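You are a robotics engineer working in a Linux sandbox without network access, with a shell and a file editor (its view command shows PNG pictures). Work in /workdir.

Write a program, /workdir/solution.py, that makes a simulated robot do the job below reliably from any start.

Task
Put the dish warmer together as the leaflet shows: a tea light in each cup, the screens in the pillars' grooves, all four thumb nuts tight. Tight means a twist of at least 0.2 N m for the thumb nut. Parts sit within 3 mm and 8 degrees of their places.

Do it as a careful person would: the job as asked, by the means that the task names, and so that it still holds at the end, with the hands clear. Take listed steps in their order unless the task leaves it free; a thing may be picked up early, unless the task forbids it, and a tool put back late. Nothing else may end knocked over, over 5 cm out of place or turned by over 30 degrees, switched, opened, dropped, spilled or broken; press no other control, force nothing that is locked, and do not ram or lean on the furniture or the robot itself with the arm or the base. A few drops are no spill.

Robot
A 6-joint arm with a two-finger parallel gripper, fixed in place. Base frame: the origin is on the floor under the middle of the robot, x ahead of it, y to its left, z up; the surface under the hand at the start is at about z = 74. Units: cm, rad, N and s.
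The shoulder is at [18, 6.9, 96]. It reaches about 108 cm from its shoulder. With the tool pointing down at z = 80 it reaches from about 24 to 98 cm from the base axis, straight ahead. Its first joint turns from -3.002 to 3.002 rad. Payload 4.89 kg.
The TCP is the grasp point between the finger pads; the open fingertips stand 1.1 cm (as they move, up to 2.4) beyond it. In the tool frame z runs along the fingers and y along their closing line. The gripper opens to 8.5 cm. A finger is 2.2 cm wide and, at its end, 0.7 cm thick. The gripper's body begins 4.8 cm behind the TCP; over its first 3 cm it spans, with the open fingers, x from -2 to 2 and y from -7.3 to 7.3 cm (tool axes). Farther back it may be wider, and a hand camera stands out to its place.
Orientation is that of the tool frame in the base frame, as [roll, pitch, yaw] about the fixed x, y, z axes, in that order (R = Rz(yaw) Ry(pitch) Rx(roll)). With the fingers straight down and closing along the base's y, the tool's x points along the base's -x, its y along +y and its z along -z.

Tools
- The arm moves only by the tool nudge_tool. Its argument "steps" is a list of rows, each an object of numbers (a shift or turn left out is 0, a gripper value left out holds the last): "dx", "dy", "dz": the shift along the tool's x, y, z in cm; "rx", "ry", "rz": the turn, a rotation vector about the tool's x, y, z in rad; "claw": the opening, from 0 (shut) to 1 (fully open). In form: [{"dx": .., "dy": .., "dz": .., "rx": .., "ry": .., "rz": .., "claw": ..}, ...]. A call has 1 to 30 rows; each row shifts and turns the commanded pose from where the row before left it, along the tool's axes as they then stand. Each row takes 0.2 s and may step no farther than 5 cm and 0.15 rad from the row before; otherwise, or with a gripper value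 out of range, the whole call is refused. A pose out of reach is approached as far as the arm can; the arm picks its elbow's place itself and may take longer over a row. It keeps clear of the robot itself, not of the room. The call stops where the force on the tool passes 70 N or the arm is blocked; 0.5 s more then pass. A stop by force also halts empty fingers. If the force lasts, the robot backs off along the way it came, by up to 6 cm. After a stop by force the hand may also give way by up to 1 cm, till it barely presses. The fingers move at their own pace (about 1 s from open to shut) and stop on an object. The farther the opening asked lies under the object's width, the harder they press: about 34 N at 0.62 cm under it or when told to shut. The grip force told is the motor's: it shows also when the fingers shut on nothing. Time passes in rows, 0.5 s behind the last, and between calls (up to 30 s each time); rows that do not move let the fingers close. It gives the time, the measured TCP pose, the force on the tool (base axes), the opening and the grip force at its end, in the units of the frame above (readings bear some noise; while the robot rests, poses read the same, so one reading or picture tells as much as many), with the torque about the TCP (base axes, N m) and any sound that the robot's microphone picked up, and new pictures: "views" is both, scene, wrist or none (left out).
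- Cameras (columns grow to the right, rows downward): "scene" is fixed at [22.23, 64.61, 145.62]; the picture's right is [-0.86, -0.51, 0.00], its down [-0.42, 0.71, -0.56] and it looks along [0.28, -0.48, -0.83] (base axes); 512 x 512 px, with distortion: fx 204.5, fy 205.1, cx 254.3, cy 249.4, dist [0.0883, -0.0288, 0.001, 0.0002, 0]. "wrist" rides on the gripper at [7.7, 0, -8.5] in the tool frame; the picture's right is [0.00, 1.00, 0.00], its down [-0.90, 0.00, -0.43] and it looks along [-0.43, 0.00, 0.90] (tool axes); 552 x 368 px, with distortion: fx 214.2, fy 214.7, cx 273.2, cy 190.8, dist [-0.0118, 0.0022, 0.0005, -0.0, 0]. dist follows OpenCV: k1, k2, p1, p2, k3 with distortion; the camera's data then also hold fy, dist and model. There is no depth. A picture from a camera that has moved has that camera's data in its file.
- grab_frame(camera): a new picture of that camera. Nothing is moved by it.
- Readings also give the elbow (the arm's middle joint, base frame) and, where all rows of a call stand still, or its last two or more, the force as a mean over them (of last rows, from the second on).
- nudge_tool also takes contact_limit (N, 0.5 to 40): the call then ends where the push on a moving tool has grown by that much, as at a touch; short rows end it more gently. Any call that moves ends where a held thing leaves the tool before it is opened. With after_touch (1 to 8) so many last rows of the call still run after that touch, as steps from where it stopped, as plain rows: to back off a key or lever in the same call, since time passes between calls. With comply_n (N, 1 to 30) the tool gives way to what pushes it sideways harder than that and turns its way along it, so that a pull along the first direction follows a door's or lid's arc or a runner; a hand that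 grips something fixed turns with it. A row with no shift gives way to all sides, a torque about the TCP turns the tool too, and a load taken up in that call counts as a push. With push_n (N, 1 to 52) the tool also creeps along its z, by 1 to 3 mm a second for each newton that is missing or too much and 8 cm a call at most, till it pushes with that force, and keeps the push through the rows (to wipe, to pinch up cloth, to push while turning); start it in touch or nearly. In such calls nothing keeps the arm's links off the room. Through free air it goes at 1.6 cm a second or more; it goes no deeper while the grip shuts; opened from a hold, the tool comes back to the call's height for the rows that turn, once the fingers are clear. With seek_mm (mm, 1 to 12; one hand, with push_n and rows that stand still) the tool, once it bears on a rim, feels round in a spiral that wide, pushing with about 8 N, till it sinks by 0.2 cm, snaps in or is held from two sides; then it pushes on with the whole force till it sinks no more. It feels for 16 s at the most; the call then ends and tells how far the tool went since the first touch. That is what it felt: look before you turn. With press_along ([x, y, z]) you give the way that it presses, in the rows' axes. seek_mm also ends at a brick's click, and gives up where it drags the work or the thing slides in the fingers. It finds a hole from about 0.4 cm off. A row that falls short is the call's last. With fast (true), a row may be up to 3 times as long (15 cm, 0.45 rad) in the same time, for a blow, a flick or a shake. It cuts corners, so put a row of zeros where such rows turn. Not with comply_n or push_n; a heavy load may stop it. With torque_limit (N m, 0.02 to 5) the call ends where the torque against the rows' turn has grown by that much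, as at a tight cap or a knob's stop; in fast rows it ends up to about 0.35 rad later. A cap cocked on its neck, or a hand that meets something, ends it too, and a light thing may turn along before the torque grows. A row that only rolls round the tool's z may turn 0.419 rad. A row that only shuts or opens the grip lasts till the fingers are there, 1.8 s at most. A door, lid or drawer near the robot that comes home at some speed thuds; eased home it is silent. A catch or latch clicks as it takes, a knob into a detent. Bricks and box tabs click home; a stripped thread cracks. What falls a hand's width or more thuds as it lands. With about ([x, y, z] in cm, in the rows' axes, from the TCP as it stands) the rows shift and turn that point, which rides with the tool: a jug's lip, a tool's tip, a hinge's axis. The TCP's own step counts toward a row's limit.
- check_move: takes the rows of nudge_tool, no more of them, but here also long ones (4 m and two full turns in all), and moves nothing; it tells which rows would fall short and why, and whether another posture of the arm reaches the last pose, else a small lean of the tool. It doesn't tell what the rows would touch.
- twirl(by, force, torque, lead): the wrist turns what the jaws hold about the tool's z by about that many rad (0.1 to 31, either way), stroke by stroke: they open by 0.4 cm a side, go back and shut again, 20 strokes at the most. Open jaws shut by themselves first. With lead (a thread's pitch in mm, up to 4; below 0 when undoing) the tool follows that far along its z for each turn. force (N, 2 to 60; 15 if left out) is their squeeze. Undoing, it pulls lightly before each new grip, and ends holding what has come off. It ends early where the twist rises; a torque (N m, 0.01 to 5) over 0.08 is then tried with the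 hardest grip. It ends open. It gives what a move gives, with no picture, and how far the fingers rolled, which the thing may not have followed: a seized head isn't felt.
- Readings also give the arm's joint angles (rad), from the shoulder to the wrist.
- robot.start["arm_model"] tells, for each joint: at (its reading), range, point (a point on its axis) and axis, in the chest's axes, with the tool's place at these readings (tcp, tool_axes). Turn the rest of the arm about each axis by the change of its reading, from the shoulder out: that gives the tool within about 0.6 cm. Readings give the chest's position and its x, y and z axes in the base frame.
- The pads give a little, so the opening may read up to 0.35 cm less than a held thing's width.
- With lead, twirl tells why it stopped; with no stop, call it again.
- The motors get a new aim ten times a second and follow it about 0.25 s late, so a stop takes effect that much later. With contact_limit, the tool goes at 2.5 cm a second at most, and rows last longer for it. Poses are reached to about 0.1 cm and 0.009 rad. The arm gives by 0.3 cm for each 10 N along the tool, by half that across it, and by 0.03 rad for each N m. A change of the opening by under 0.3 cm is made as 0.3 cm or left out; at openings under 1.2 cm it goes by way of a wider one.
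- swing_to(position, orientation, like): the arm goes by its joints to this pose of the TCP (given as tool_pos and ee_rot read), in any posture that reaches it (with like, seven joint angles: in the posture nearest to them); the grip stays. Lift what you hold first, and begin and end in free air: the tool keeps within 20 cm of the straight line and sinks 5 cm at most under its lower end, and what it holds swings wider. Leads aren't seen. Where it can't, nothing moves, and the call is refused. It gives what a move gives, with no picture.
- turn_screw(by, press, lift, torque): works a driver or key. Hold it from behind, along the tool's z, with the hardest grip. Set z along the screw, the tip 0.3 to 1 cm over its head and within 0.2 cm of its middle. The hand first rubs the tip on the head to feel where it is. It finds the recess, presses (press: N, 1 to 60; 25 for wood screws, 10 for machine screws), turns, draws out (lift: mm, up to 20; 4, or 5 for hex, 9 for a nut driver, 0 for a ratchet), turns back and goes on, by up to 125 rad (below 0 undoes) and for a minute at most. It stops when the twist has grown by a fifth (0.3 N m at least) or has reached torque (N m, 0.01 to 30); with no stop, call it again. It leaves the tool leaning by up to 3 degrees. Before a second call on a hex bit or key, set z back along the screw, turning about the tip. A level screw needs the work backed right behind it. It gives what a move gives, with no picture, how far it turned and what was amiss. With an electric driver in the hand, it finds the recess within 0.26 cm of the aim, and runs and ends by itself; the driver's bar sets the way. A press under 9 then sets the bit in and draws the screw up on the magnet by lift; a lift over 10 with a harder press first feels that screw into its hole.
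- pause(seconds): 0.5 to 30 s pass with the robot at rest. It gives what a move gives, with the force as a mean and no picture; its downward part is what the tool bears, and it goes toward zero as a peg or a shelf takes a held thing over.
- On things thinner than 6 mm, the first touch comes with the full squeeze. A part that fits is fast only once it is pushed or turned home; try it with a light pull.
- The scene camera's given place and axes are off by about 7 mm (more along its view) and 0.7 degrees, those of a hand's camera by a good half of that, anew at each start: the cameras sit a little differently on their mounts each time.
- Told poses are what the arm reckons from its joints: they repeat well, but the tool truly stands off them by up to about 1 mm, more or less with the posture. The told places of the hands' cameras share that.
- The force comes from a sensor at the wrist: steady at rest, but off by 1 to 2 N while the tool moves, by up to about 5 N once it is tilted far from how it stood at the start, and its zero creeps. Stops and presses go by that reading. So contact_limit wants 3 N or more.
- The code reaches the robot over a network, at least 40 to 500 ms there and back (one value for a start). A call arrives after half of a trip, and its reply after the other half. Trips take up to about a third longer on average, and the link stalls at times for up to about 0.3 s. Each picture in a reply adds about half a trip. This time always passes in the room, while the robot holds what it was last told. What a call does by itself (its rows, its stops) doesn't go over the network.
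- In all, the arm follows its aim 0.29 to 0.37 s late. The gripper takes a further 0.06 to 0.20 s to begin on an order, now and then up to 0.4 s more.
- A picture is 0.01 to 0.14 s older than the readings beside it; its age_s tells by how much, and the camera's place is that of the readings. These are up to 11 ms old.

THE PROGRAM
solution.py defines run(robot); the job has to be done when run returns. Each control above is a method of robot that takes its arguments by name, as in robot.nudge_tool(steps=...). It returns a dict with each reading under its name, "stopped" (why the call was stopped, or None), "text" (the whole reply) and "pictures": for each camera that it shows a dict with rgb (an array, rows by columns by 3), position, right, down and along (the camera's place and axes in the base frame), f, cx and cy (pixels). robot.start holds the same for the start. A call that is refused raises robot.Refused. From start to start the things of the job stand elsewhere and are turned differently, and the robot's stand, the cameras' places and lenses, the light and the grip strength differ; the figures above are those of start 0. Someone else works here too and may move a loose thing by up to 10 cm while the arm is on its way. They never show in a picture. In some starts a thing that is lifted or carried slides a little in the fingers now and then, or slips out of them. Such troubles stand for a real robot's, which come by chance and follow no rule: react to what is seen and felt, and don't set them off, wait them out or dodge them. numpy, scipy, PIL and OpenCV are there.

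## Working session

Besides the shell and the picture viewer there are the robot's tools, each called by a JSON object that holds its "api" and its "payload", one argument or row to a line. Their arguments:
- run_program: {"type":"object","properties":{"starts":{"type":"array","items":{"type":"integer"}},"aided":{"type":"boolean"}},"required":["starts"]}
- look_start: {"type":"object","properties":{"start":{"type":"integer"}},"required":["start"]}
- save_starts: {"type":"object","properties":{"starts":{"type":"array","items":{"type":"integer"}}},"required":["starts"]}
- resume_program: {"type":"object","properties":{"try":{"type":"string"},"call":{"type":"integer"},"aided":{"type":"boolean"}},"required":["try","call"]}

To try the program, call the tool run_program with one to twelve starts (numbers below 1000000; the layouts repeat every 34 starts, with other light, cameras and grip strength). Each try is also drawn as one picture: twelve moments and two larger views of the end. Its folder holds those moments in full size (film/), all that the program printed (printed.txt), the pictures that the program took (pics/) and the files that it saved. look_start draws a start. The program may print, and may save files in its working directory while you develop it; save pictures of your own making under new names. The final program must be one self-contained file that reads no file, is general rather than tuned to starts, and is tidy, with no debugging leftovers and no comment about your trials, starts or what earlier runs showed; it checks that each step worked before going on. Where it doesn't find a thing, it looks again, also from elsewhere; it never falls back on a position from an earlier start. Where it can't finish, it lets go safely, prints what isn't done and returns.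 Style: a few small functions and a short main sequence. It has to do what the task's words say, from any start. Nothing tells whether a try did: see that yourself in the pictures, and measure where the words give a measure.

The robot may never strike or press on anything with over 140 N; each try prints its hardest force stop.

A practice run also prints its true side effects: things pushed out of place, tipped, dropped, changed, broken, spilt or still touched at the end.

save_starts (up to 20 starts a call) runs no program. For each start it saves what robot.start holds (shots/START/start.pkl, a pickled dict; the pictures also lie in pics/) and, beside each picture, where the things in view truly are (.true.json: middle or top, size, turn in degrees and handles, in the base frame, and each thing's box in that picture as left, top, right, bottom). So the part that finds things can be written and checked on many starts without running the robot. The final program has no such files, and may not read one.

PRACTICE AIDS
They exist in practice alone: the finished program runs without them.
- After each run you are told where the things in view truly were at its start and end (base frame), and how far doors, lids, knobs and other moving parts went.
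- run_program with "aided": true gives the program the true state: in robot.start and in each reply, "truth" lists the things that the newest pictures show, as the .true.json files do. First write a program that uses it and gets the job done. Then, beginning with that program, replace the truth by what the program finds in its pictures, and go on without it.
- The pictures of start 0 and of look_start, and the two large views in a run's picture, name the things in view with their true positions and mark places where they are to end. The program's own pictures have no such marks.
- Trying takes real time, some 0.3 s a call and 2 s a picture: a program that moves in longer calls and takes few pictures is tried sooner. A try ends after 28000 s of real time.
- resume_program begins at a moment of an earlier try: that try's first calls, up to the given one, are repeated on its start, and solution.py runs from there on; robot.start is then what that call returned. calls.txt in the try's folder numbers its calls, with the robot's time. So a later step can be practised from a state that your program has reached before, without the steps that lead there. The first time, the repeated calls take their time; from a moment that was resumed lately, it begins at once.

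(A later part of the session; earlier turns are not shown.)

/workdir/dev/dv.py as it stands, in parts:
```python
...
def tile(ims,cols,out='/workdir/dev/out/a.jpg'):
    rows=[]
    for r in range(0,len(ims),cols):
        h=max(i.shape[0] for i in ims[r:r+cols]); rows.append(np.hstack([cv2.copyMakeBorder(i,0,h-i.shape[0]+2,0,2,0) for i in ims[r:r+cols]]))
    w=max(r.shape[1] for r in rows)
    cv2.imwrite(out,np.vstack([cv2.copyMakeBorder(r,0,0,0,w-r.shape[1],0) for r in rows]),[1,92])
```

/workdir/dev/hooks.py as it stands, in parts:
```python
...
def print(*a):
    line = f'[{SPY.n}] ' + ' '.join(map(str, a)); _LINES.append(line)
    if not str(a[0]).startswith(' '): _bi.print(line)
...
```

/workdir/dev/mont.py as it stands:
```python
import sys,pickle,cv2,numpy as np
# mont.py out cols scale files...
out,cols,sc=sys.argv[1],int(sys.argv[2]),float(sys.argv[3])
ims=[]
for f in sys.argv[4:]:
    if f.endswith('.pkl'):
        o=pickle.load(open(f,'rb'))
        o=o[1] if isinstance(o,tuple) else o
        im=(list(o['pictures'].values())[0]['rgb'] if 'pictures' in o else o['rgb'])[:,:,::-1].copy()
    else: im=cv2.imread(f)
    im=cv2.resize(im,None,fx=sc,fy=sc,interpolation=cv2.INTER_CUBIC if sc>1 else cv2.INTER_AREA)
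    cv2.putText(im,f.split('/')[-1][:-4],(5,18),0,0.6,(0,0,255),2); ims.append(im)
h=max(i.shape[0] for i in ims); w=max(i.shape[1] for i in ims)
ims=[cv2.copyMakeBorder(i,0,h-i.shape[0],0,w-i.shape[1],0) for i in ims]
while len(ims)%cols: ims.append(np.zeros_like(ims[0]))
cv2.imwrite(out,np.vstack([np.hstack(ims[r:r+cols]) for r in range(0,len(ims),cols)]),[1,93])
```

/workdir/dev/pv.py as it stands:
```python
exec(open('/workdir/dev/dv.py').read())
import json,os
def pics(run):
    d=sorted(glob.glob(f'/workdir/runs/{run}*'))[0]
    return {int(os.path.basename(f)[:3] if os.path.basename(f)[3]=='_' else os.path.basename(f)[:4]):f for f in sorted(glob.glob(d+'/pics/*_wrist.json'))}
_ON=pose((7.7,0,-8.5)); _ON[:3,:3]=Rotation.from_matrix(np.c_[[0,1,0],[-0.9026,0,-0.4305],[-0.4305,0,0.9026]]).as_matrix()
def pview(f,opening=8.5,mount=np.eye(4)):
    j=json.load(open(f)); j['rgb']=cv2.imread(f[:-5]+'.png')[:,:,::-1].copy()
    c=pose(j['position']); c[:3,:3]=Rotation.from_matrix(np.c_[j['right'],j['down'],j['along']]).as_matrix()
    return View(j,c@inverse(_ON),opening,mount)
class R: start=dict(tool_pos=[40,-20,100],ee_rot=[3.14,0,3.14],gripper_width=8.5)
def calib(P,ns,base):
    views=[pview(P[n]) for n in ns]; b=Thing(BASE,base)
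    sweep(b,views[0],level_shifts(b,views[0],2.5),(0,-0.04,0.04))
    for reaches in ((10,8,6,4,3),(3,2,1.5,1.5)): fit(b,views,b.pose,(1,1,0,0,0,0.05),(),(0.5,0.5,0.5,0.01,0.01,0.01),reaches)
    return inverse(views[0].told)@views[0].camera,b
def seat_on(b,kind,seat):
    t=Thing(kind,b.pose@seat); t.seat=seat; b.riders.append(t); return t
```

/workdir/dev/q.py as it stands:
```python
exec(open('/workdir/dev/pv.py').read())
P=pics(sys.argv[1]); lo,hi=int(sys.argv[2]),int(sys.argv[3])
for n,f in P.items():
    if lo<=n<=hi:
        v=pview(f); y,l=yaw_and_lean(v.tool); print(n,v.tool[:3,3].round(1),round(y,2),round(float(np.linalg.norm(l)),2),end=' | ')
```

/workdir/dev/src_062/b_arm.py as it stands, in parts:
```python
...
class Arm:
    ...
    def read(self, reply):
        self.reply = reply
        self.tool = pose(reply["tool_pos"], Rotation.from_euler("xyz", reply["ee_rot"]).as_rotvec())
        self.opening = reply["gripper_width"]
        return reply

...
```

```bash
cd /workdir && cat dev/src/h_*.py
```

```text
# ---------------------------------------------------------------- putting parts on the base

TRIES, MOST_STEPS = 10, 70
ROD_REACH = 89.3


def fit_base(bench, views, span=1.2, turns=(0, -0.04, 0.04)):
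    """Finds the base's exact place, and with it that of the parts on it."""
    base, before = bench.base, bench.base.pose
    others = bench.others(base)
    if support(base, views[0], others)[0] < 0.5:
        sweep(base, views[0], level_shifts(base, views[0], span), turns, others)
    fit(base, views, base.pose, (0.15, 0.15, 0, 0, 0, 0.01), others)
    if max(support(base, view, others)[0] for view in views) < 0.5:
        base.pose = before
        raise Trouble("the base is not where it was seen")


def bring(bench, seat, entry):
    """Carries the held part over its seat, and measures both from there."""
    def hover():
        return raised(bench.base.pose @ seat @ inverse(bench.grip), entry + 2.5)
    bench.arm.move(raised(bench.arm.aim, 3), step=1.5)
    height = CARRY_HEIGHT + 4 + hover()[2, 3] - lowest(hover(), bench.boxes(8))
    views = []
    for tool in (*over(bench, bench.base.middle, yaw_and_lean(hover())[0], height), hover()):
        views.insert(0, bench.travel(tool))
        if bench.held.kind is not SCREEN:
            check_held(bench, views[0])
        fit_base(bench, views)
    bench.arm.dial(hover(), 0.003 if bench.held.kind.large else 0.01)
    return bench.base.pose @ seat


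def height_over(bench, goal):
    return (bench.arm.tool @ bench.grip)[2, 3] - goal[2, 3]


def lower(bench, goal, height, touch=None):
    """Shifts the held part to so far over goal, without turning it."""
    arm = bench.arm
    place = goal[:3, 3] + height * UP - (arm.tool @ bench.grip)[:3, 3] + arm.tool[:3, 3]
    return arm.move(shifted(arm.aim, place - arm.aim[:3, 3]), step=1 if touch else 2, touch=touch)


def nearby(goal, steps):
    """Poses round goal, the nearest first, so many steps off in its x, y and yaw."""
    grid = np.unique(np.array(list(itertools.product(range(-2, 3), repeat=3))) * np.sign(steps), axis=0)
    order = np.argsort(np.linalg.norm(grid * (0.9, 1, 1.1), axis=1), kind="stable")
    return [goal @ upright(x, y, 0, yaw) for x, y, yaw in grid[order[:33]] * steps]


def aim_at(bench, place, height):
    if bench.held.kind.large:
        bench.arm.dial(raised(place @ inverse(bench.grip), height), 0.003)
    lower(bench, place, height)


def feel_in(bench, goal, entry, depth, enough=0.27):
    """Tries the part at goal and round it until it sinks by depth, or at least enough, past the height entry."""
    for place in nearby(goal, (0.12, 0.12, 0.007 * bench.held.kind.large)):
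        aim_at(bench, place, entry + 0.5)
        if not lower(bench, place, entry - depth, touch=4) or height_over(bench, goal) < entry - enough:
            return place
        lower(bench, place, entry + 0.5)
    raise Trouble(f"the {bench.held.kind.name} does not go into its place")


def sinks_home(bench, place):
    for force in (5, 8, 12, 12, 12):
        if height_over(bench, place) > 0.1:
            lower(bench, place, -0.5, touch=force)
        if height_over(bench, place) < 0.35:
            return True
    return False


def press_home(bench, place):
    if not sinks_home(bench, place):
        raise Trouble(f"the {bench.held.kind.name} sticks {height_over(bench, place):.1f} cm over its seat")


def put_cup(bench, seat):
    press_home(bench, feel_in(bench, bring(bench, seat, RING_HEIGHT), RING_HEIGHT, RING_HEIGHT, 0.35))


def put_tea(bench, seat):
    rim_height = 1.5 - CUP_FLOOR
    feel_in(bench, bring(bench, seat, rim_height), rim_height, 0.6)


def put_on_rods(bench, seat):
    entry = ROD_TOP - seat[2, 3]
    press_home(bench, feel_in(bench, bring(bench, seat, entry), entry, 0.8))


def put_pillar(bench, seat):
    """Slides the pillar down its rod; one that is on its rod already is only turned."""
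    goal = bench.base.pose @ seat
    if apart(bench.held.pose, goal) < 0.8:
        bench.arm.dial(shifted(goal, (bench.held.pose - goal)[:3, 3]) @ inverse(bench.grip), 0.01)
    else:
        put_on_rods(bench, seat)


def level_screen(bench, goal):
    """Presses the held screen on the plate between cups and pillars, which sets it level in the fingers."""
    beside = shifted(goal, 1.75 * goal[:3, 1] * np.sign(goal[:3, 1] @ (bench.base.middle - goal[:3, 3])))
    lower(bench, beside, PILLAR_HEIGHT + 2)
    if not lower(bench, beside, -2.2, touch=9) or height_over(bench, goal) > 1.5:
        raise Trouble("the screen does not meet the plate")
    now = bench.arm.tool @ bench.grip
    bench.grip = inverse(bench.arm.tool) @ upright(*now[:2, 3], goal[2, 3], yaw_of(now))
    bench.arm.move(raised(bench.arm.aim, PILLAR_HEIGHT + 0.8), step=2, look=True)
    check_screen(bench, bench.view())


def put_screen(bench, seat):
    """One end alone on a pillar only tilts the screen in the fingers, with a slight push and a twist."""
    goal = bring(bench, seat, PILLAR_HEIGHT)
    level_screen(bench, goal)
    for place in nearby(goal, (0.1, 0.08, 0.006))[:11]:
        aim_at(bench, place, PILLAR_HEIGHT + 0.6)
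        idle = bench.arm.load
        blocked = lower(bench, place, PILLAR_HEIGHT - 0.7, touch=4)
        push, twist = np.split(bench.arm.load - idle, 2)
        if not blocked and push[2] + 10 * abs(twist @ goal[:3, 1]) < 2.7 and sinks_home(bench, place):
            return
        lower(bench, place, 2 * PILLAR_HEIGHT + 1.3 - height_over(bench, goal))
        level_screen(bench, goal)
    raise Trouble("the screen does not go into its grooves")


def put_nut(bench, seat):
    """Screws the nut down; one that is on its rod already is only gripped anew, over the rod's middle.
    Fingers that slip on it before the first twist is reached try a lesser one."""
    entry = ROD_TOP - seat[2, 3]
    if apart(bench.held.pose, bench.base.pose @ seat) < 0.8:
        bench.arm.fingers(bench.arm.opening + RELEASE_BY)
        bench.arm.move(shifted(bench.arm.aim, (bench.base.pose @ seat - bench.arm.tool)[:3, 3] * (1, 1, 0)))
    else:
        goal = feel_in(bench, bring(bench, seat, entry), entry, 1.1, 0.37)
        if not 0.3 < height_over(bench, goal) < entry - 0.25 - pushed_up(bench):
            raise Trouble("the thumb nut does not meet the thread")
    bench.release()
    for torque in [0.3] * 6 + [0.24] * 4:
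        why = bench.arm.read(bench.robot.twirl(by=20, lead=THREAD_PITCH, torque=torque))["stopped"]
        bench.arm.lose_aim()
        if why and "torque asked" in why:
            return
        if why and "nothing" in why:
            break
    raise Trouble("the thumb nut does not screw down tight")


def side_views(bench, thing):
    """Clear poses over the thing, turned well away from the hand's present one."""
    yaw = yaw_and_lean(bench.arm.tool)[0]
    height = max(thing.floor + 9.8, TABLE + CARRY_HEIGHT + 3) + 6 * thing.kind.large
    tools = [hand_pose((*thing.middle[:2], height) + 2 * heading(yaw + turn), yaw + turn) for turn in (1.3, -1.3, 2.2, -2.2)]
    tools = [tool for tool in tools if clearance(tool, hand_boxes(FULL_OPENING), bench.cloud()) > 1.5]
    return sorted(tools, key=lambda tool: math.dist(carry(tool, (7.7, 0, 0)), bench.base.middle) + abs(posture(tool)[1]))


def sits_right(bench, thing, seat, views):
    """Measures where on the base the part is, and tells whether that is its seat."""
    fit_base(bench, views)
    thing.pose, others = bench.base.pose @ seat, bench.others(thing)
    if thing.kind is SCREEN:
        doubt = (0, 0.1, 0, 0, 0, 0.01)
    else:
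        doubt = (0.2, 0.2, 0.2, 0.04, 0.04, 0.1 * (thing.kind.period > 0))
        sweep(thing, views[-1], level_shifts(thing, views[-1], 0.4), (0,), others)
    fit(thing, views, thing.pose, doubt, others)
    off = inverse(bench.base.pose @ seat) @ thing.pose
    return (max(support(thing, view, others)[0] for view in views) > 0.45 and np.linalg.norm(off[:2, 3]) < 0.3
            and abs(off[2, 3]) < 0.3 and np.linalg.norm(turn_of(off) / (0.06, 0.06, 0.09)) < 1)


def check_seat(bench, thing, seat):
    """Looks at a part from two sides. If it is in its seat, notes it as a rider of the base and tells so."""
    thing.pose, first = bench.base.pose @ seat, bench.view()
    bench.things = bench.others(thing) + [thing]
    for tool in side_views(bench, thing) + [bench.arm.aim]:
        if sits_right(bench, thing, seat, [first, bench.travel(tool, FULL_OPENING)]):
            found, play = inverse(bench.base.pose) @ thing.pose, 0.06 if thing.kind is PILLAR else 0.2
            thing.seat = upright(*np.clip(found[:2, 3], seat[:2, 3] - play, seat[:2, 3] + play), seat[2, 3], yaw_of(found))
            thing.pose = bench.base.pose @ thing.seat
            bench.base.riders.append(thing)
            return True
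    bench.forget(thing)
    return False


def search_plate(bench, kind, seat):
    """Looks for a missing small part on the base, on the plate and at its seat's height, and takes it off."""
    for turn, floor in itertools.product((0, 1.5), {PLATE_TOP, seat[2, 3]}):
        for tool in over(bench, bench.base.middle, azimuth(bench.base.middle) + turn, 24):
            spots = spots_on_base(bench, bench.travel(tool, FULL_OPENING), kind, raised(bench.base.pose, floor)[:3, 3], 14)
            for thing in filter(None, (look_down_on(bench, spot) for spot in itertools.islice(spots, 2))):
                return lift_off(bench, thing)


def fell_into_seat(bench, kind, seat):
    """Looks for a missing part on the base, and tells whether it is in place. A nut on its rod, or
    a large part that sits amiss, is noted as loose; other parts are taken off."""
    thing = Thing(kind, raised(bench.base.pose @ seat, 0.4 * (kind is NUT)))
    views = (bench.travel(tool, FULL_OPENING) for tool in side_views(bench, thing)[:2])
    shows = any(coloured(thing, view, bench.things) > 0.4 for view in views)
    if shows and kind is not NUT and check_seat(bench, Thing(kind, thing.pose), seat):
        return True
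    if kind is SCREEN:
        search_screens(bench)
    elif shows and kind in (NUT, GRATE):
        bench.things.append(thing)
    elif shows:
        lift_off(bench, look_down_on(bench, thing) or thing)
    elif kind is not GRATE:
        search_plate(bench, kind, seat)
    return False


def pick_out(bench, kind):
    """The loose parts of this kind, those on the base and the near ones first; looks for one if none is known."""
    if not bench.loose(kind) and not any(bench.loose(kind) for _ in survey(bench)):
        bench.mirages = []
        raise Trouble(f"no {kind.name} was found")
    return sorted(bench.loose(kind), key=lambda thing: (bench.base.gap(thing.middle) > 0, not thing.fallen, math.dist(thing.middle, SHOULDER)))


def take_one(bench, kind, goals):
    """Takes a part of this kind, if need be after setting it right or nearer. Returns the goal that the grip suits."""
    for _ in range(10):
        things = pick_out(bench, kind)
        for thing in things[:1 if bench.base.gap(things[0].middle) == 0 else None]:
            if thing not in bench.things:
                continue
            if kind is SCREEN and thing.fallen:
                goal = take_fallen(bench, thing, goals)
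            else:
                goal = take(bench, thing, goals, kind.pinches, SCREEN_LEANS if kind is SCREEN else (0,))
            if goal is not None:
                return goal
        thing = pick_out(bench, kind)[0]
        if kind is GRATE:
            drag(bench, thing, 39, lambda place: math.dist(place[:2, 3], SHOULDER[:2]) < 87)
        elif kind is not SCREEN:
            fetch(bench, thing)
        elif thing.fallen:
            if not shove(bench, thing):
                raise Trouble("there is no room for the hand at the fallen screen")
        elif (goal := take(bench, thing, goals, kind.handles, SCREEN_LEANS)) is not None:
            return goal
    raise Trouble(f"the {kind.name} cannot be gripped")


def pillars_straight(bench):
    """Notes each pillar as loose that has been turned on its rod, and tells whether none has."""
    seated = bench.seated(PILLAR)
    for pillar in seated:
        play = 0.35 if any(screen.gap(pillar.middle) < 2 for screen in bench.seated(SCREEN)) else math.pi
        for tool in over(bench, pillar.middle, azimuth(pillar.middle), 16):
            view, before = bench.travel(tool, FULL_OPENING), pillar.pose
            score = settle(pillar, view, 0.5, np.arange(-play, play, 0.07), bench.others(pillar))[0]
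            if score > 0.6 and abs(wrap(yaw_of(pillar.pose) - yaw_of(bench.base.pose) - math.pi * (pillar.seat[0, 3] > 0))) > 0.1:
                bench.base.riders.remove(pillar)
                pillar.seat = None
            else:
                pillar.pose = before
    return bench.seated(PILLAR) == seated


def install(bench, kind, seat, put):
    if bench.missing(kind) and fell_into_seat(bench, kind, seat):
        return
    if kind is GRATE and not bench.troubles and not pillars_straight(bench):
        return
    seats = [seat @ pose(turn=turn * UP) for turn in np.arange(0, 6.2, kind.period or math.pi / 12)]
    goal, thing = take_one(bench, kind, [bench.base.pose @ seat for seat in seats]), bench.held
    seat = min(seats, key=lambda seat: np.linalg.norm(turn_of(bench.base.pose @ seat @ inverse(goal))))
    put(bench, seat)
    let_go(bench)
    if not check_seat(bench, thing, seat):
        raise Trouble(f"the {kind.name} does not show in its place")


def farthest_rod(base_pose):
    return max(math.dist(carry(base_pose, (*rod, 0))[:2], SHOULDER[:2]) for rod in RODS)


def draw_base_in(bench):
    """Draws the base nearer, so that the hand can stand upright over every rod."""
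    drag(bench, bench.base, 7, lambda place: farthest_rod(place) < ROD_REACH - 0.6)
    fit_base(bench, [bench.view()], 2.0)
    if farthest_rod(bench.base.pose) > ROD_REACH:
        raise Trouble("the base has not come near enough")


def seats(bench):
    """Every part's seat on the base and the way to put it there, in the order of the leaflet."""
    for x in RINGS:
        yield CUP, upright(x, 0, PLATE_TOP), put_cup
    for cup in bench.seated(CUP):
        yield TEA, upright(*cup.seat[:2, 3], PLATE_TOP + CUP_FLOOR), put_tea
    for x, y in RODS:
        yield PILLAR, upright(x, y, PLATE_TOP, math.pi * (x > 0)), put_pillar
    for side in sorted((1, -1), key=lambda side: side * bench.base.pose[:3, 1] @ (SHOULDER - bench.base.middle)):
        one, other = (carry(p.seat, (1.3, 0, 0)) for p in bench.seated(PILLAR) if p.seat[1, 3] * side > 0)
        yield SCREEN, upright(*(one + other) / 2, math.atan((one - other)[1] / (one - other)[0])), put_screen
    yield GRATE, upright(0, 0, PLATE_TOP + PILLAR_HEIGHT), put_on_rods
    for x, y in RODS:
        yield NUT, upright(x, y, PLATE_TOP + PILLAR_HEIGHT + RAIL), put_nut


def next_step(bench):
    if not bench.calibrated:
        return get_bearings,
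    for kind, seat, put in seats(bench):
        if all(apart(thing.seat, seat) > 1 for thing in bench.seated(kind)):
            if kind is PILLAR and farthest_rod(bench.base.pose) > ROD_REACH and not bench.seated(PILLAR):
                return draw_base_in,
            return install, kind, seat, put


def free_hand(bench, trouble):
    thing = bench.held
    if thing and "left the tool" in str(trouble):
        if thing.kind is not BASE:
            bench.forget(thing)
        bench.release()
        bench.robot.pause(seconds=3)
    if bench.held and thing.kind is not BASE:
        if bench.troubles <= TRIES:
            return put_back(bench)
        bench.arm.move(raised(bench.arm.aim, TABLE - thing.floor - 1), step=1, touch=4)
    let_go(bench)


def look_again(bench):
    """Looks from high above at where the hand is, and at the base."""
    look_below(bench)
    if bench.calibrated:
        search_screens(bench)
        for tool in over(bench, bench.base.middle, azimuth(bench.base.middle), 27):
            fit_base(bench, [bench.travel(tool, FULL_OPENING)], 11, np.arange(-0.6, 0.6, 0.04))
        if len(bench.seated(SCREEN)) < SCREEN.count:
            pillars_straight(bench)


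def recover(bench, trouble):
    """Frees the hand and looks round, as often as that takes or is allowed."""
    while bench.troubles < TRIES + 2:
        print(f"Trouble: {trouble}.")
        bench.troubles += 1
        try:
            free_hand(bench, trouble)
            return look_again(bench)
        except Exception as error:
            trouble = error


def run(robot):
    bench = Bench(robot)
    for _ in range(MOST_STEPS):
        step = next_step(bench)
        if step is None or bench.troubles >= TRIES:
            break
        try:
            step[0](bench, *step[1:])
            bench.troubles = 0
        except Exception as trouble:
            recover(bench, trouble)
    seated = [thing.kind for thing in bench.things if thing.seat is not None]
    left = [f"{kind.count - seated.count(kind)} x {kind.name}" for kind in KINDS[1:] if seated.count(kind) < kind.count]
    print("Not in place: " + ", ".join(left) if left else "The dish warmer is put together.")
```

```bash
cd /workdir && python dev/q.py 062_start114 0 60; echo; echo; python dev/q.py 062_start114 270 470; echo; cat dev/dv.py; ls runs/062_start114/pics | head; ls runs/062_start114/pics | tail -3
```

```text
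0 [ 57.2  -7.7 106.2] -0.0 0.0 | 2 [ 57.2  -7.7 113.2] -0.0 0.0 | 4 [60.2 -7.7 94. ] -0.0 0.0 | 5 [ 42.2  11.8 104. ] 0.32 0.25 | 7 [ 41.6  50.8 103.9] 0.96 0.0 | 9 [ 65.4  44.2 104.1] 0.64 0.0 | 10 [ 80.5  38.8 104. ] 0.48 0.0 | 12 [ 73.4  50.2 104. ] 0.64 0.0 | 14 [ 64.5  60.2 104. ] 0.8 0.0 | 15 [ 30.1  80.5 104. ] 1.28 0.0 | 17 [ 10.9  37.7 104. ] 1.43 0.25 | 19 [ 46.1  29.8 104. ] 0.64 0.25 | 20 [ 76.3  23.1 104. ] 0.32 0.0 | 22 [ 27.8  45.  104. ] 1.11 0.25 | 24 [ 54.3  68.7 104. ] 0.96 0.0 | 25 [ 61.   28.5 104.1] 0.48 0.25 | 27 [ 85.7  26.3 104. ] 0.32 0.25 | 28 [ 85.7  26.3 104.1] 0.32 0.0 | 30 [ 32.4  27.2 104. ] 0.8 0.25 | 32 [ 49.2  44.4 104. ] 0.8 0.25 | 33 [ 23.8  59.4 104. ] 1.27 0.25 | 35 [ 17.   83.2 104. ] 1.44 0.0 | 36 [ 48.5  60.5 104.1] 0.95 0.0 | 38 [ 67.1   9.8 104. ] 0.16 0.25 | 39 [ 43.4   6.  104. ] 0.16 0.25 | 41 [ 40.8  35.9 104. ] 0.79 0.25 | 42 [ 55.8  37.  104. ] 0.64 0.25 | 44 [ 71.6  34.1 104. ] 0.47 0.25 | 46 [ 72.9  34.7 109.3] 0.47 0.25 | 48 [75.6 36.  94. ] 0.47 0.0 | 49 [ 80.5  38.7 104. ] 0.48 0.0 | 51 [ 73.4  50.1 104. ] 0.64 0.0 | 52 [ 60.9  28.6 104. ] 0.48 0.25 | 54 [ 85.7  26.3 103.9] 0.32 0.0 | 55 [ 36.5  22.6 104. ] 0.63 0.25 | 57 [ 30.1  80.5 104. ] 1.27 0.0 | 58 [ 64.6  60.2 104. ] 0.8 0.0 | 60 [ 88.9  13.2 104. ] 0.16 0.0 | 

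270 [ 73.6 -26.7  94.6] -1.28 0.0 | 271 [ 70.9 -36.5  91.2] -1.28 0.0 | 277 [ 70.8 -36.5  87.9] -1.28 0.0 | 278 [ 69.  -37.1  88. ] -2.58 0.0 | 280 [ 86.2 -38.   86.8] 0.26 0.0 | 284 [ 86.3 -38.   79.8] 0.25 0.0 | 287 [ 73.6 -26.7  94.7] -1.28 0.0 | 288 [ 81.3 -33.2  91.3] -1.28 0.0 | 294 [ 81.2 -33.2  88. ] -1.28 0.0 | 295 [ 83.2 -32.9  87.9] 0.01 0.0 | 297 [ 92.5 -16.3  87.2] -0.76 0.01 | 300 [ 92.6 -16.4  80.2] -0.78 0.01 | 304 [ 73.5 -26.7  94.6] -1.28 0.0 | 305 [ 77.5 -20.4  89.5] -1.28 0.0 | 309 [ 75.8 -20.8  87.8] -1.28 0.0 | 319 [ 77.4 -20.3  87.8] -1.28 0.01 | 320 [ 80.1 -22.2  94. ] 0.02 0.01 | 323 [91.  44.3 86.6] 0.53 0.35 | 326 [93.  45.1 80. ] 0.52 0.35 | 328 [90.9 44.  86.6] 0.52 0.35 | 329 [82.8 39.9 94. ] 0.52 0.0 | 330 [ 75.6 -24.9 101. ] -0.34 0.0 | 331 [ 67.2 -15.4  90. ] -0.25 0.0 | 332 [ 77.9 -12.   90.1] -0.17 0.0 | 333 [ 73.4 -37.7  90. ] -0.51 0.0 | 334 [ 84.  -34.2  90. ] -0.42 0.0 | 336 [90.5 44.1 86.7] 0.51 0.35 | 340 [93.1 45.1 80.1] 0.53 0.35 | 342 [91.  44.  86.6] 0.53 0.35 | 343 [82.9 40.  94.1] 0.53 0.0 | 344 [ 75.6 -24.8 101. ] -0.34 0.0 | 345 [ 67.3 -15.4  90.1] -0.25 0.01 | 346 [ 77.9 -12.   90.1] -0.17 0.0 | 347 [ 73.4 -37.6  90.1] -0.51 0.0 | 348 [ 84.  -34.1  90.1] -0.41 0.0 | 350 [91.2 44.5 86.8] 0.52 0.35 | 351 [88.7 42.9 87.3] 0.52 0.17 | 354 [89.3 43.1 80.4] 0.55 0.17 | 357 [88.3 42.5 87.3] 0.55 0.17 | 358 [82.9 39.9 94. ] 0.55 0.0 | 359 [ 75.7 -24.8 101.1] -0.34 0.0 | 360 [ 67.3 -15.4  90.1] -0.25 0.0 | 361 [ 77.9 -12.   90.1] -0.17 0.0 | 362 [ 73.4 -37.6  90.1] -0.51 0.0 | 363 [ 84.1 -34.1  90.1] -0.41 0.0 | 365 [90.6 43.9 86.6] 0.52 0.35 | 368 [93.1 45.  80.1] 0.54 0.35 | 370 [91.  43.9 86.7] 0.54 0.35 | 371 [82.9 39.9 94.1] 0.54 0.0 | 372 [ 75.7 -24.8 101.1] -0.34 0.0 | 374 [ 67.2 -15.3  90. ] -0.25 0.0 | 375 [ 77.8 -12.   90.1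] -0.17 0.0 | 376 [ 73.4 -37.6  90.1] -0.51 0.0 | 377 [ 84.  -34.1  90.1] -0.41 0.0 | 379 [90.6 44.  86.7] 0.52 0.35 | 380 [89.1 43.1 87.2] 0.52 0.17 | 381 [88.8 42.8 86.7] 0.54 0.35 | 382 [88.6 42.4 87.1] 0.53 0.17 | 383 [88.9 42.5 86.6] 0.53 0.35 | 384 [88.6 42.3 87.1] 0.53 0.17 | 386 [87.6 41.7 94. ] 0.53 0.17 | 387 [84.8 40.5 94.1] 0.53 0.0 | 388 [ 75.7 -24.8 101.1] -0.34 0.0 | 389 [ 67.3 -15.4  90. ] -0.25 0.0 | 390 [ 77.9 -12.   90.1] -0.16 0.0 | 391 [ 73.4 -37.6  90.1] -0.51 0.01 | 393 [ 84.1 -34.1  90.1] -0.41 0.0 | 395 [91.  44.  86.7] 0.55 0.35 | 398 [93.1 44.9 80.1] 0.53 0.35 | 400 [91.  43.7 86.7] 0.53 0.35 | 401 [82.9 39.7 94.1] 0.53 0.01 | 402 [ 75.6 -24.8 101.1] -0.34 0.0 | 403 [ 67.2 -15.3  90.1] -0.25 0.0 | 404 [ 77.8 -12.   90.1] -0.17 0.0 | 405 [ 73.3 -37.6  90.1] -0.51 0.0 | 406 [ 84.  -34.2  90. ] -0.41 0.0 | 408 [90.6 43.9 86.7] 0.52 0.35 | 412 [93.2 45.  80.1] 0.54 0.35 | 414 [91.1 43.8 86.6] 0.54 0.35 | 415 [83.  39.8 94.1] 0.54 0.01 | 416 [ 75.7 -24.8 101.1] -0.34 0.0 | 417 [ 67.2 -15.4  90.1] -0.25 0.0 | 418 [ 77.8 -12.   90.1] -0.17 0.0 | 419 [ 73.3 -37.6  90.1] -0.51 0.0 | 420 [ 84.  -34.1  90.1] -0.41 0.0 | 422 [90.7 43.9 86.7] 0.52 0.35 | 423 [89.3 42.9 87.2] 0.52 0.17 | 424 [89.1 42.7 86.7] 0.55 0.35 | 425 [88.8 42.2 87.1] 0.55 0.17 | 426 [89.1 42.  86.7] 0.55 0.35 | 427 [88.9 41.7 87.1] 0.57 0.17 | 429 [87.9 41.1 94. ] 0.57 0.17 | 430 [85. 40. 94.] 0.57 0.0 | 431 [ 75.5 -24.8 101.1] -0.34 0.0 | 433 [ 67.2 -15.4  90.1] -0.25 0.0 | 434 [ 77.8 -11.9  90.1] -0.17 0.0 | 435 [ 73.2 -37.6  90.1] -0.51 0.0 | 436 [ 84.  -34.1  90. ] -0.41 0.0 | 438 [91.4 43.5 86.7] 0.57 0.35 | 441 [93.4 44.5 80.1] 0.56 0.35 | 443 [91.4 43.2 86.6] 0.56 0.35 | 444 [83.2 39.3 94. ] 0.56 0.0 | 445 [ 75.5 -24.8 101.1] -0.35 0.0 | 446 [ 67.2 -15.3  90.1] -0.25 0.0 | 447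 [ 77.8 -12.   90.1] -0.17 0.0 | 448 [ 73.2 -37.5  90.1] -0.51 0.0 | 449 [ 84.  -34.2  90.1] -0.41 0.0 | 451 [90.8 43.5 86.7] 0.53 0.35 | 455 [93.3 44.8 80. ] 0.58 0.35 | 457 [91.3 43.5 86.7] 0.58 0.35 | 458 [83.1 39.6 94.1] 0.58 0.0 | 459 [ 75.6 -24.9 101.1] -0.34 0.0 | 460 [ 67.2 -15.3  90.1] -0.25 0.0 | 461 [ 77.9 -12.   90. ] -0.17 0.01 | 462 [ 73.4 -37.6  90.1] -0.51 0.0 | 463 [ 84.  -34.2  90.1] -0.42 0.0 | 
import sys,pickle,glob,time,math
import numpy as np,cv2
np.set_printoptions(precision=3,suppress=True,linewidth=170)
for _f in sorted(glob.glob('/workdir/dev/src/[a-z]_*.py')): exec(compile(open(_f).read(),_f,'exec'))
NAMES={'candle cup':CUP,'tea light':TEA,'grooved pillar':PILLAR,'wind screen':SCREEN,'top grate':GRATE,'thumb nut':NUT,'warmer base':BASE}
def loadlog(run):
    return pickle.load(open(sorted(glob.glob(f'/workdir/runs/{run}*'))[0]+'/log.pkl','rb'))
def toolof(s): return pose(s['tool_pos'],Rotation.from_euler('xyz',s['ee_rot']).as_rotvec())
def viewof(e,mount=np.eye(4)):
    p=dict(e['pic'],rgb=cv2.imdecode(e['png'],1)); v=View(p,toolof(e['state']),e['state']['gripper_width'],mount); v.e=e; return v
def tthing(t):
    k=NAMES[t['name']]; p=upright(t['centre'][0],t['centre'][1],t['foot_top_z'][0],math.radians(t['yaw']))
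    return Thing(k,p@pose((-0.35,0,0)) if k is PILLAR else p)
def draw(v,things,sc=3,pad=14,box=None,others=()):
    uv=[v.project(v.edges(t,others)[0]) for t in things]; uv=np.vstack(uv+[np.zeros((0,2))]); h,w=v.clear.shape
    if box is None:
        if len(uv)==0: box=(0,0,w,h)
        else: box=(*np.clip(uv.min(0)-pad,0,[w-2,h-2]).astype(int),*np.clip(uv.max(0)+pad,2,[w,h]).astype(int))
    x0,y0,x1,y1=box
    im=cv2.resize(v.picture['rgb'][y0:y1,x0:x1,::-1],None,fx=sc,fy=sc,interpolation=cv2.INTER_CUBIC)
    for p in uv: cv2.circle(im,tuple(((p-[x0,y0]+.5)*sc-.5).round().astype(int).tolist()),1 if sc>2 else 0,(0,255,0),-1)
    return im
def tile(ims,cols,out='/workdir/dev/out/a.jpg'):
    rows=[]
    for r in range(0,len(ims),cols):
        h=max(i.shape[0] for i in ims[r:r+cols]); rows.append(np.hstack([cv2.copyMakeBorder(i,0,h-i.shape[0]+2,0,2,0) for i in ims[r:r+cols]]))
    w=max(r.shape[1] for r in rows)
    cv2.imwrite(out,np.vstack([cv2.copyMakeBorder(r,0,0,0,w-r.shape[1],0) for r in rows]),[1,92])
000_scene.json
000_scene.png
000_wrist.json
000_wrist.png
002_wrist.json
002_wrist.png
004_wrist.json
004_wrist.png
005_wrist.json
005_wrist.png
462_wrist.png
463_wrist.json
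463_wrist.png
```

```bash
cd /workdir && P=runs/062_start114/pics; python dev/mont.py dev/out/m.jpg 3 0.85 $P/000_wrist.png $P/002_wrist.png $P/004_wrist.png $P/005_wrist.png $P/010_wrist.png $P/038_wrist.png $P/323_wrist.png $P/329_wrist.png $P/330_wrist.png; python dev/q.py 062_start114 60 130
```

```text
60 [ 88.9  13.2 104. ] 0.16 0.0 | 61 [ 67.2   9.8 104. ] 0.16 0.25 | 63 [ 89.   13.3 104. ] 0.16 0.25 | 64 [ 90.   -0.1 104. ] -0.01 0.0 | 65 [ 67.2  -9.9 104. ] -0.16 0.0 | 67 [ 88.9 -13.5 104. ] -0.16 0.0 | 68 [ 53.4 -15.7 104. ] -0.32 0.25 | 69 [ 85.7 -26.5 104. ] -0.32 0.0 | 71 [ 80.5 -38.9 104. ] -0.48 0.0 | 72 [ 73.3 -50.2 104. ] -0.64 0.0 | 73 [ 57.5 -53.1 104. ] -0.8 0.25 | 74 [ 34.7 -41.  103.9] -0.96 0.25 | 76 [ 54.2 -68.9 104. ] -0.96 0.25 | 77 [ 75.9 -24.9 103. ] -0.34 0.01 | 78 [ 79.  -16.4  96. ] -0.34 0.0 | 79 [ 72.9 -33.5  96. ] -0.34 0.0 | 81 [ 72.8 -26.9  92. ] -1.64 0.0 | 82 [ 70.1 -24.5  96. ] -2.94 0.0 | 83 [ 70.2 -24.5  88. ] -2.94 0.0 | 84 [ 69.7 -22.7  90. ] -0.34 0.3 | 86 [ 75.9 -25.   88. ] -0.34 0.0 | 87 [ 74.8 -21.4  92.1] 0.96 0.0 | 88 [ 71.2 -21.6  96.1] 2.26 0.0 | 91 [ 37.3 -43.7  83.8] -0.52 0.0 | 94 [ 37.3 -43.5  76.8] -0.52 0.0 | 97 [ 73.6 -26.7  91.8] -1.28 0.0 | 99 [ 74.7 -30.3  80.9] -1.28 0.0 | 118 [ 74.7 -30.3  85. ] -1.28 0.0 | 119 [ 76.7 -30.4  88. ] 0.01 0.0 | 121 [ 56.8 -50.3  83.7] -0.52 0.0 | 125 [ 56.9 -50.3  76.8] -0.52 0.0 | 128 [ 75.4 -25.2  91.7] -0.5 0.0 | 129 [ 72.8 -23.8  80.9] -0.5 0.0 | 
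```

View /workdir/dev/out/m.jpg

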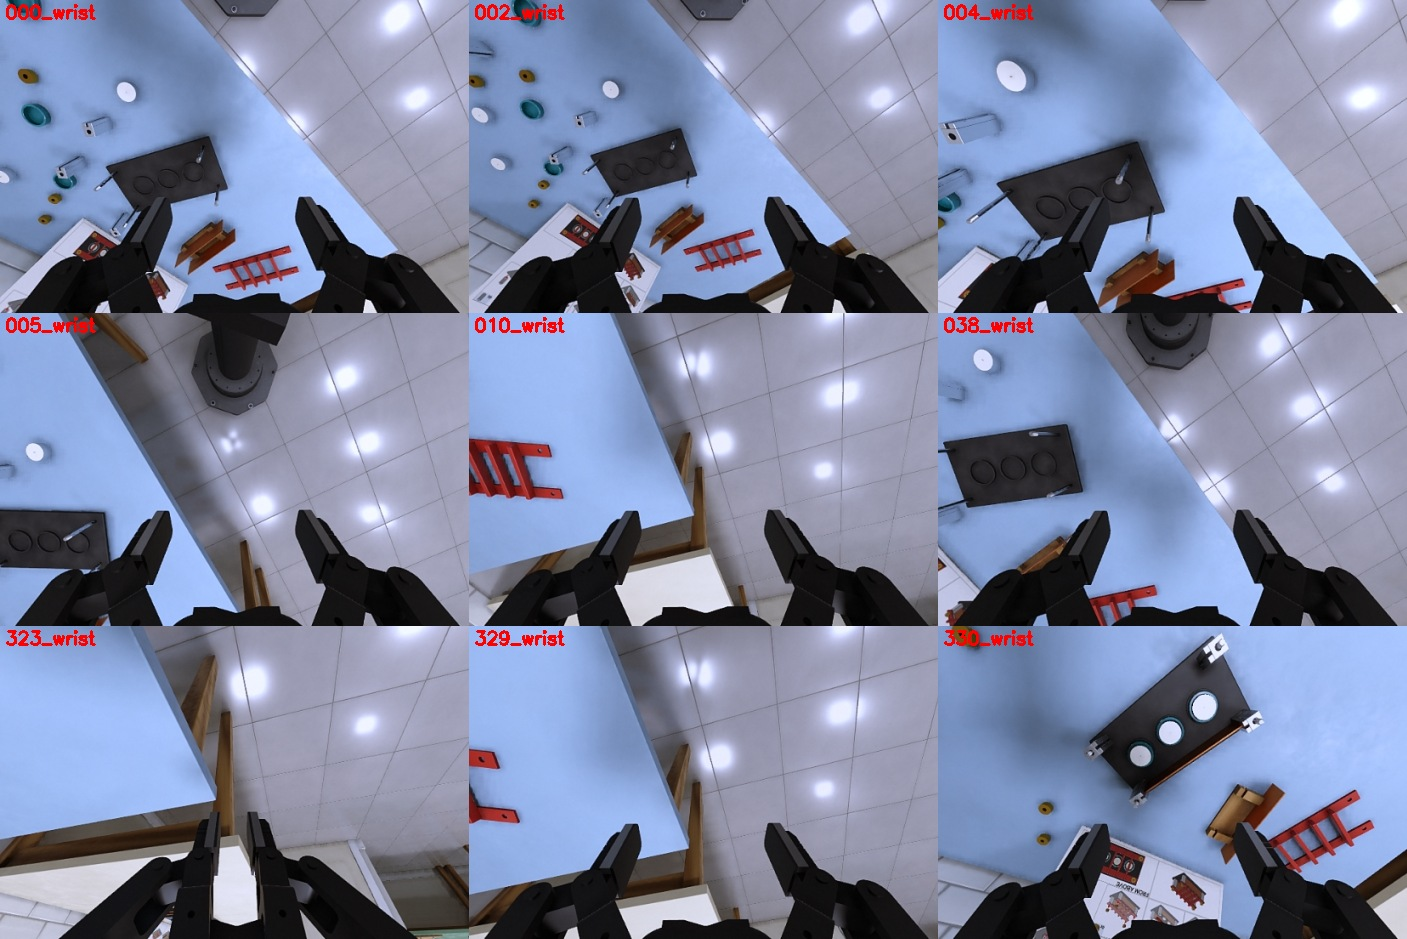

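```bash
cd /workdir && cat > dev/t114.py <<'EOF'
exec(open('/workdir/dev/pv.py').read())
P=pics('062_start114')
ims=[]
for n in (0,4,5,10,38,323,329,330,65):
    v=pview(P[n]); rgb=v.picture['rgb'].astype(np.float32)
    log=np.log(cv2.GaussianBlur(rgb,(0,0),0.8)+6)
    warm=log[...,0]-log[...,2]; green=log[...,1]-log[...,::2].mean(-1)
    blue=(v.clear>0)&(abs(warm+0.3)<0.24)&(abs(green-0.03)<0.1)
    t=np.median(log[blue],axis=0)
    print(n,blue.sum(),'ref warm %.3f green %.3f'%(t[0]-t[2],t[1]-t[::2].mean()))
    h,e=np.histogram(warm[v.clear>0],bins=np.arange(-0.9,0.2,0.05)); print('  ',(h//500).tolist())
    ims.append(cv2.resize(np.uint8(np.dstack([v.masks['table'],v.masks['pale'],v.masks['copper']])*255),None,fx=.6,fy=.6))
tile(ims,3,'/workdir/dev/out/m.jpg')
EOF
python dev/t114.py; ls shots | tr '\n' ' '; ls runs | wc -l
```

```text
0 129897 ref warm -0.290 green -0.048
   [0, 0, 0, 0, 0, 0, 0, 0, 63, 81, 8, 1, 1, 2, 34, 80, 7, 12, 0, 0, 0]
4 133426 ref warm -0.267 green -0.046
   [0, 0, 0, 0, 0, 0, 0, 0, 48, 102, 16, 5, 1, 1, 26, 75, 5, 18, 1, 0, 0]
5 122600 ref warm -0.208 green -0.036
   [0, 0, 0, 0, 0, 0, 0, 0, 17, 54, 2, 0, 0, 1, 51, 120, 21, 21, 9, 1, 0]
10 127624 ref warm -0.199 green -0.053
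   [0, 0, 0, 0, 0, 0, 0, 0, 0, 99, 1, 0, 0, 1, 43, 117, 13, 3, 2, 1, 4]
38 129947 ref warm -0.271 green -0.034
   [0, 0, 0, 0, 0, 0, 0, 0, 29, 93, 3, 1, 0, 1, 46, 97, 12, 19, 0, 0, 0]
323 118014 ref warm -0.189 green -0.056
   [0, 0, 0, 0, 0, 0, 0, 0, 0, 94, 1, 0, 0, 0, 17, 114, 21, 11, 8, 6, 4]
329 129363 ref warm -0.195 green -0.060
   [0, 0, 0, 0, 0, 0, 0, 0, 0, 103, 1, 0, 0, 1, 45, 119, 9, 2, 2, 1, 3]
330 131677 ref warm -0.413 green -0.045
   [0, 0, 0, 0, 0, 0, 0, 0, 68, 146, 18, 2, 1, 3, 10, 13, 7, 7, 3, 0, 1]
65 129277 ref warm -0.300 green -0.085
   [0, 0, 0, 0, 0, 0, 0, 0, 62, 84, 40, 5, 1, 2, 16, 52, 4, 14, 5, 0, 0]
0 1 10 11 12 13 14 15 16 17 18 19 2 20 21 22 23 24 25 26 27 28 29 3 30 31 32 33 4 5 6 7 8 9 177
```

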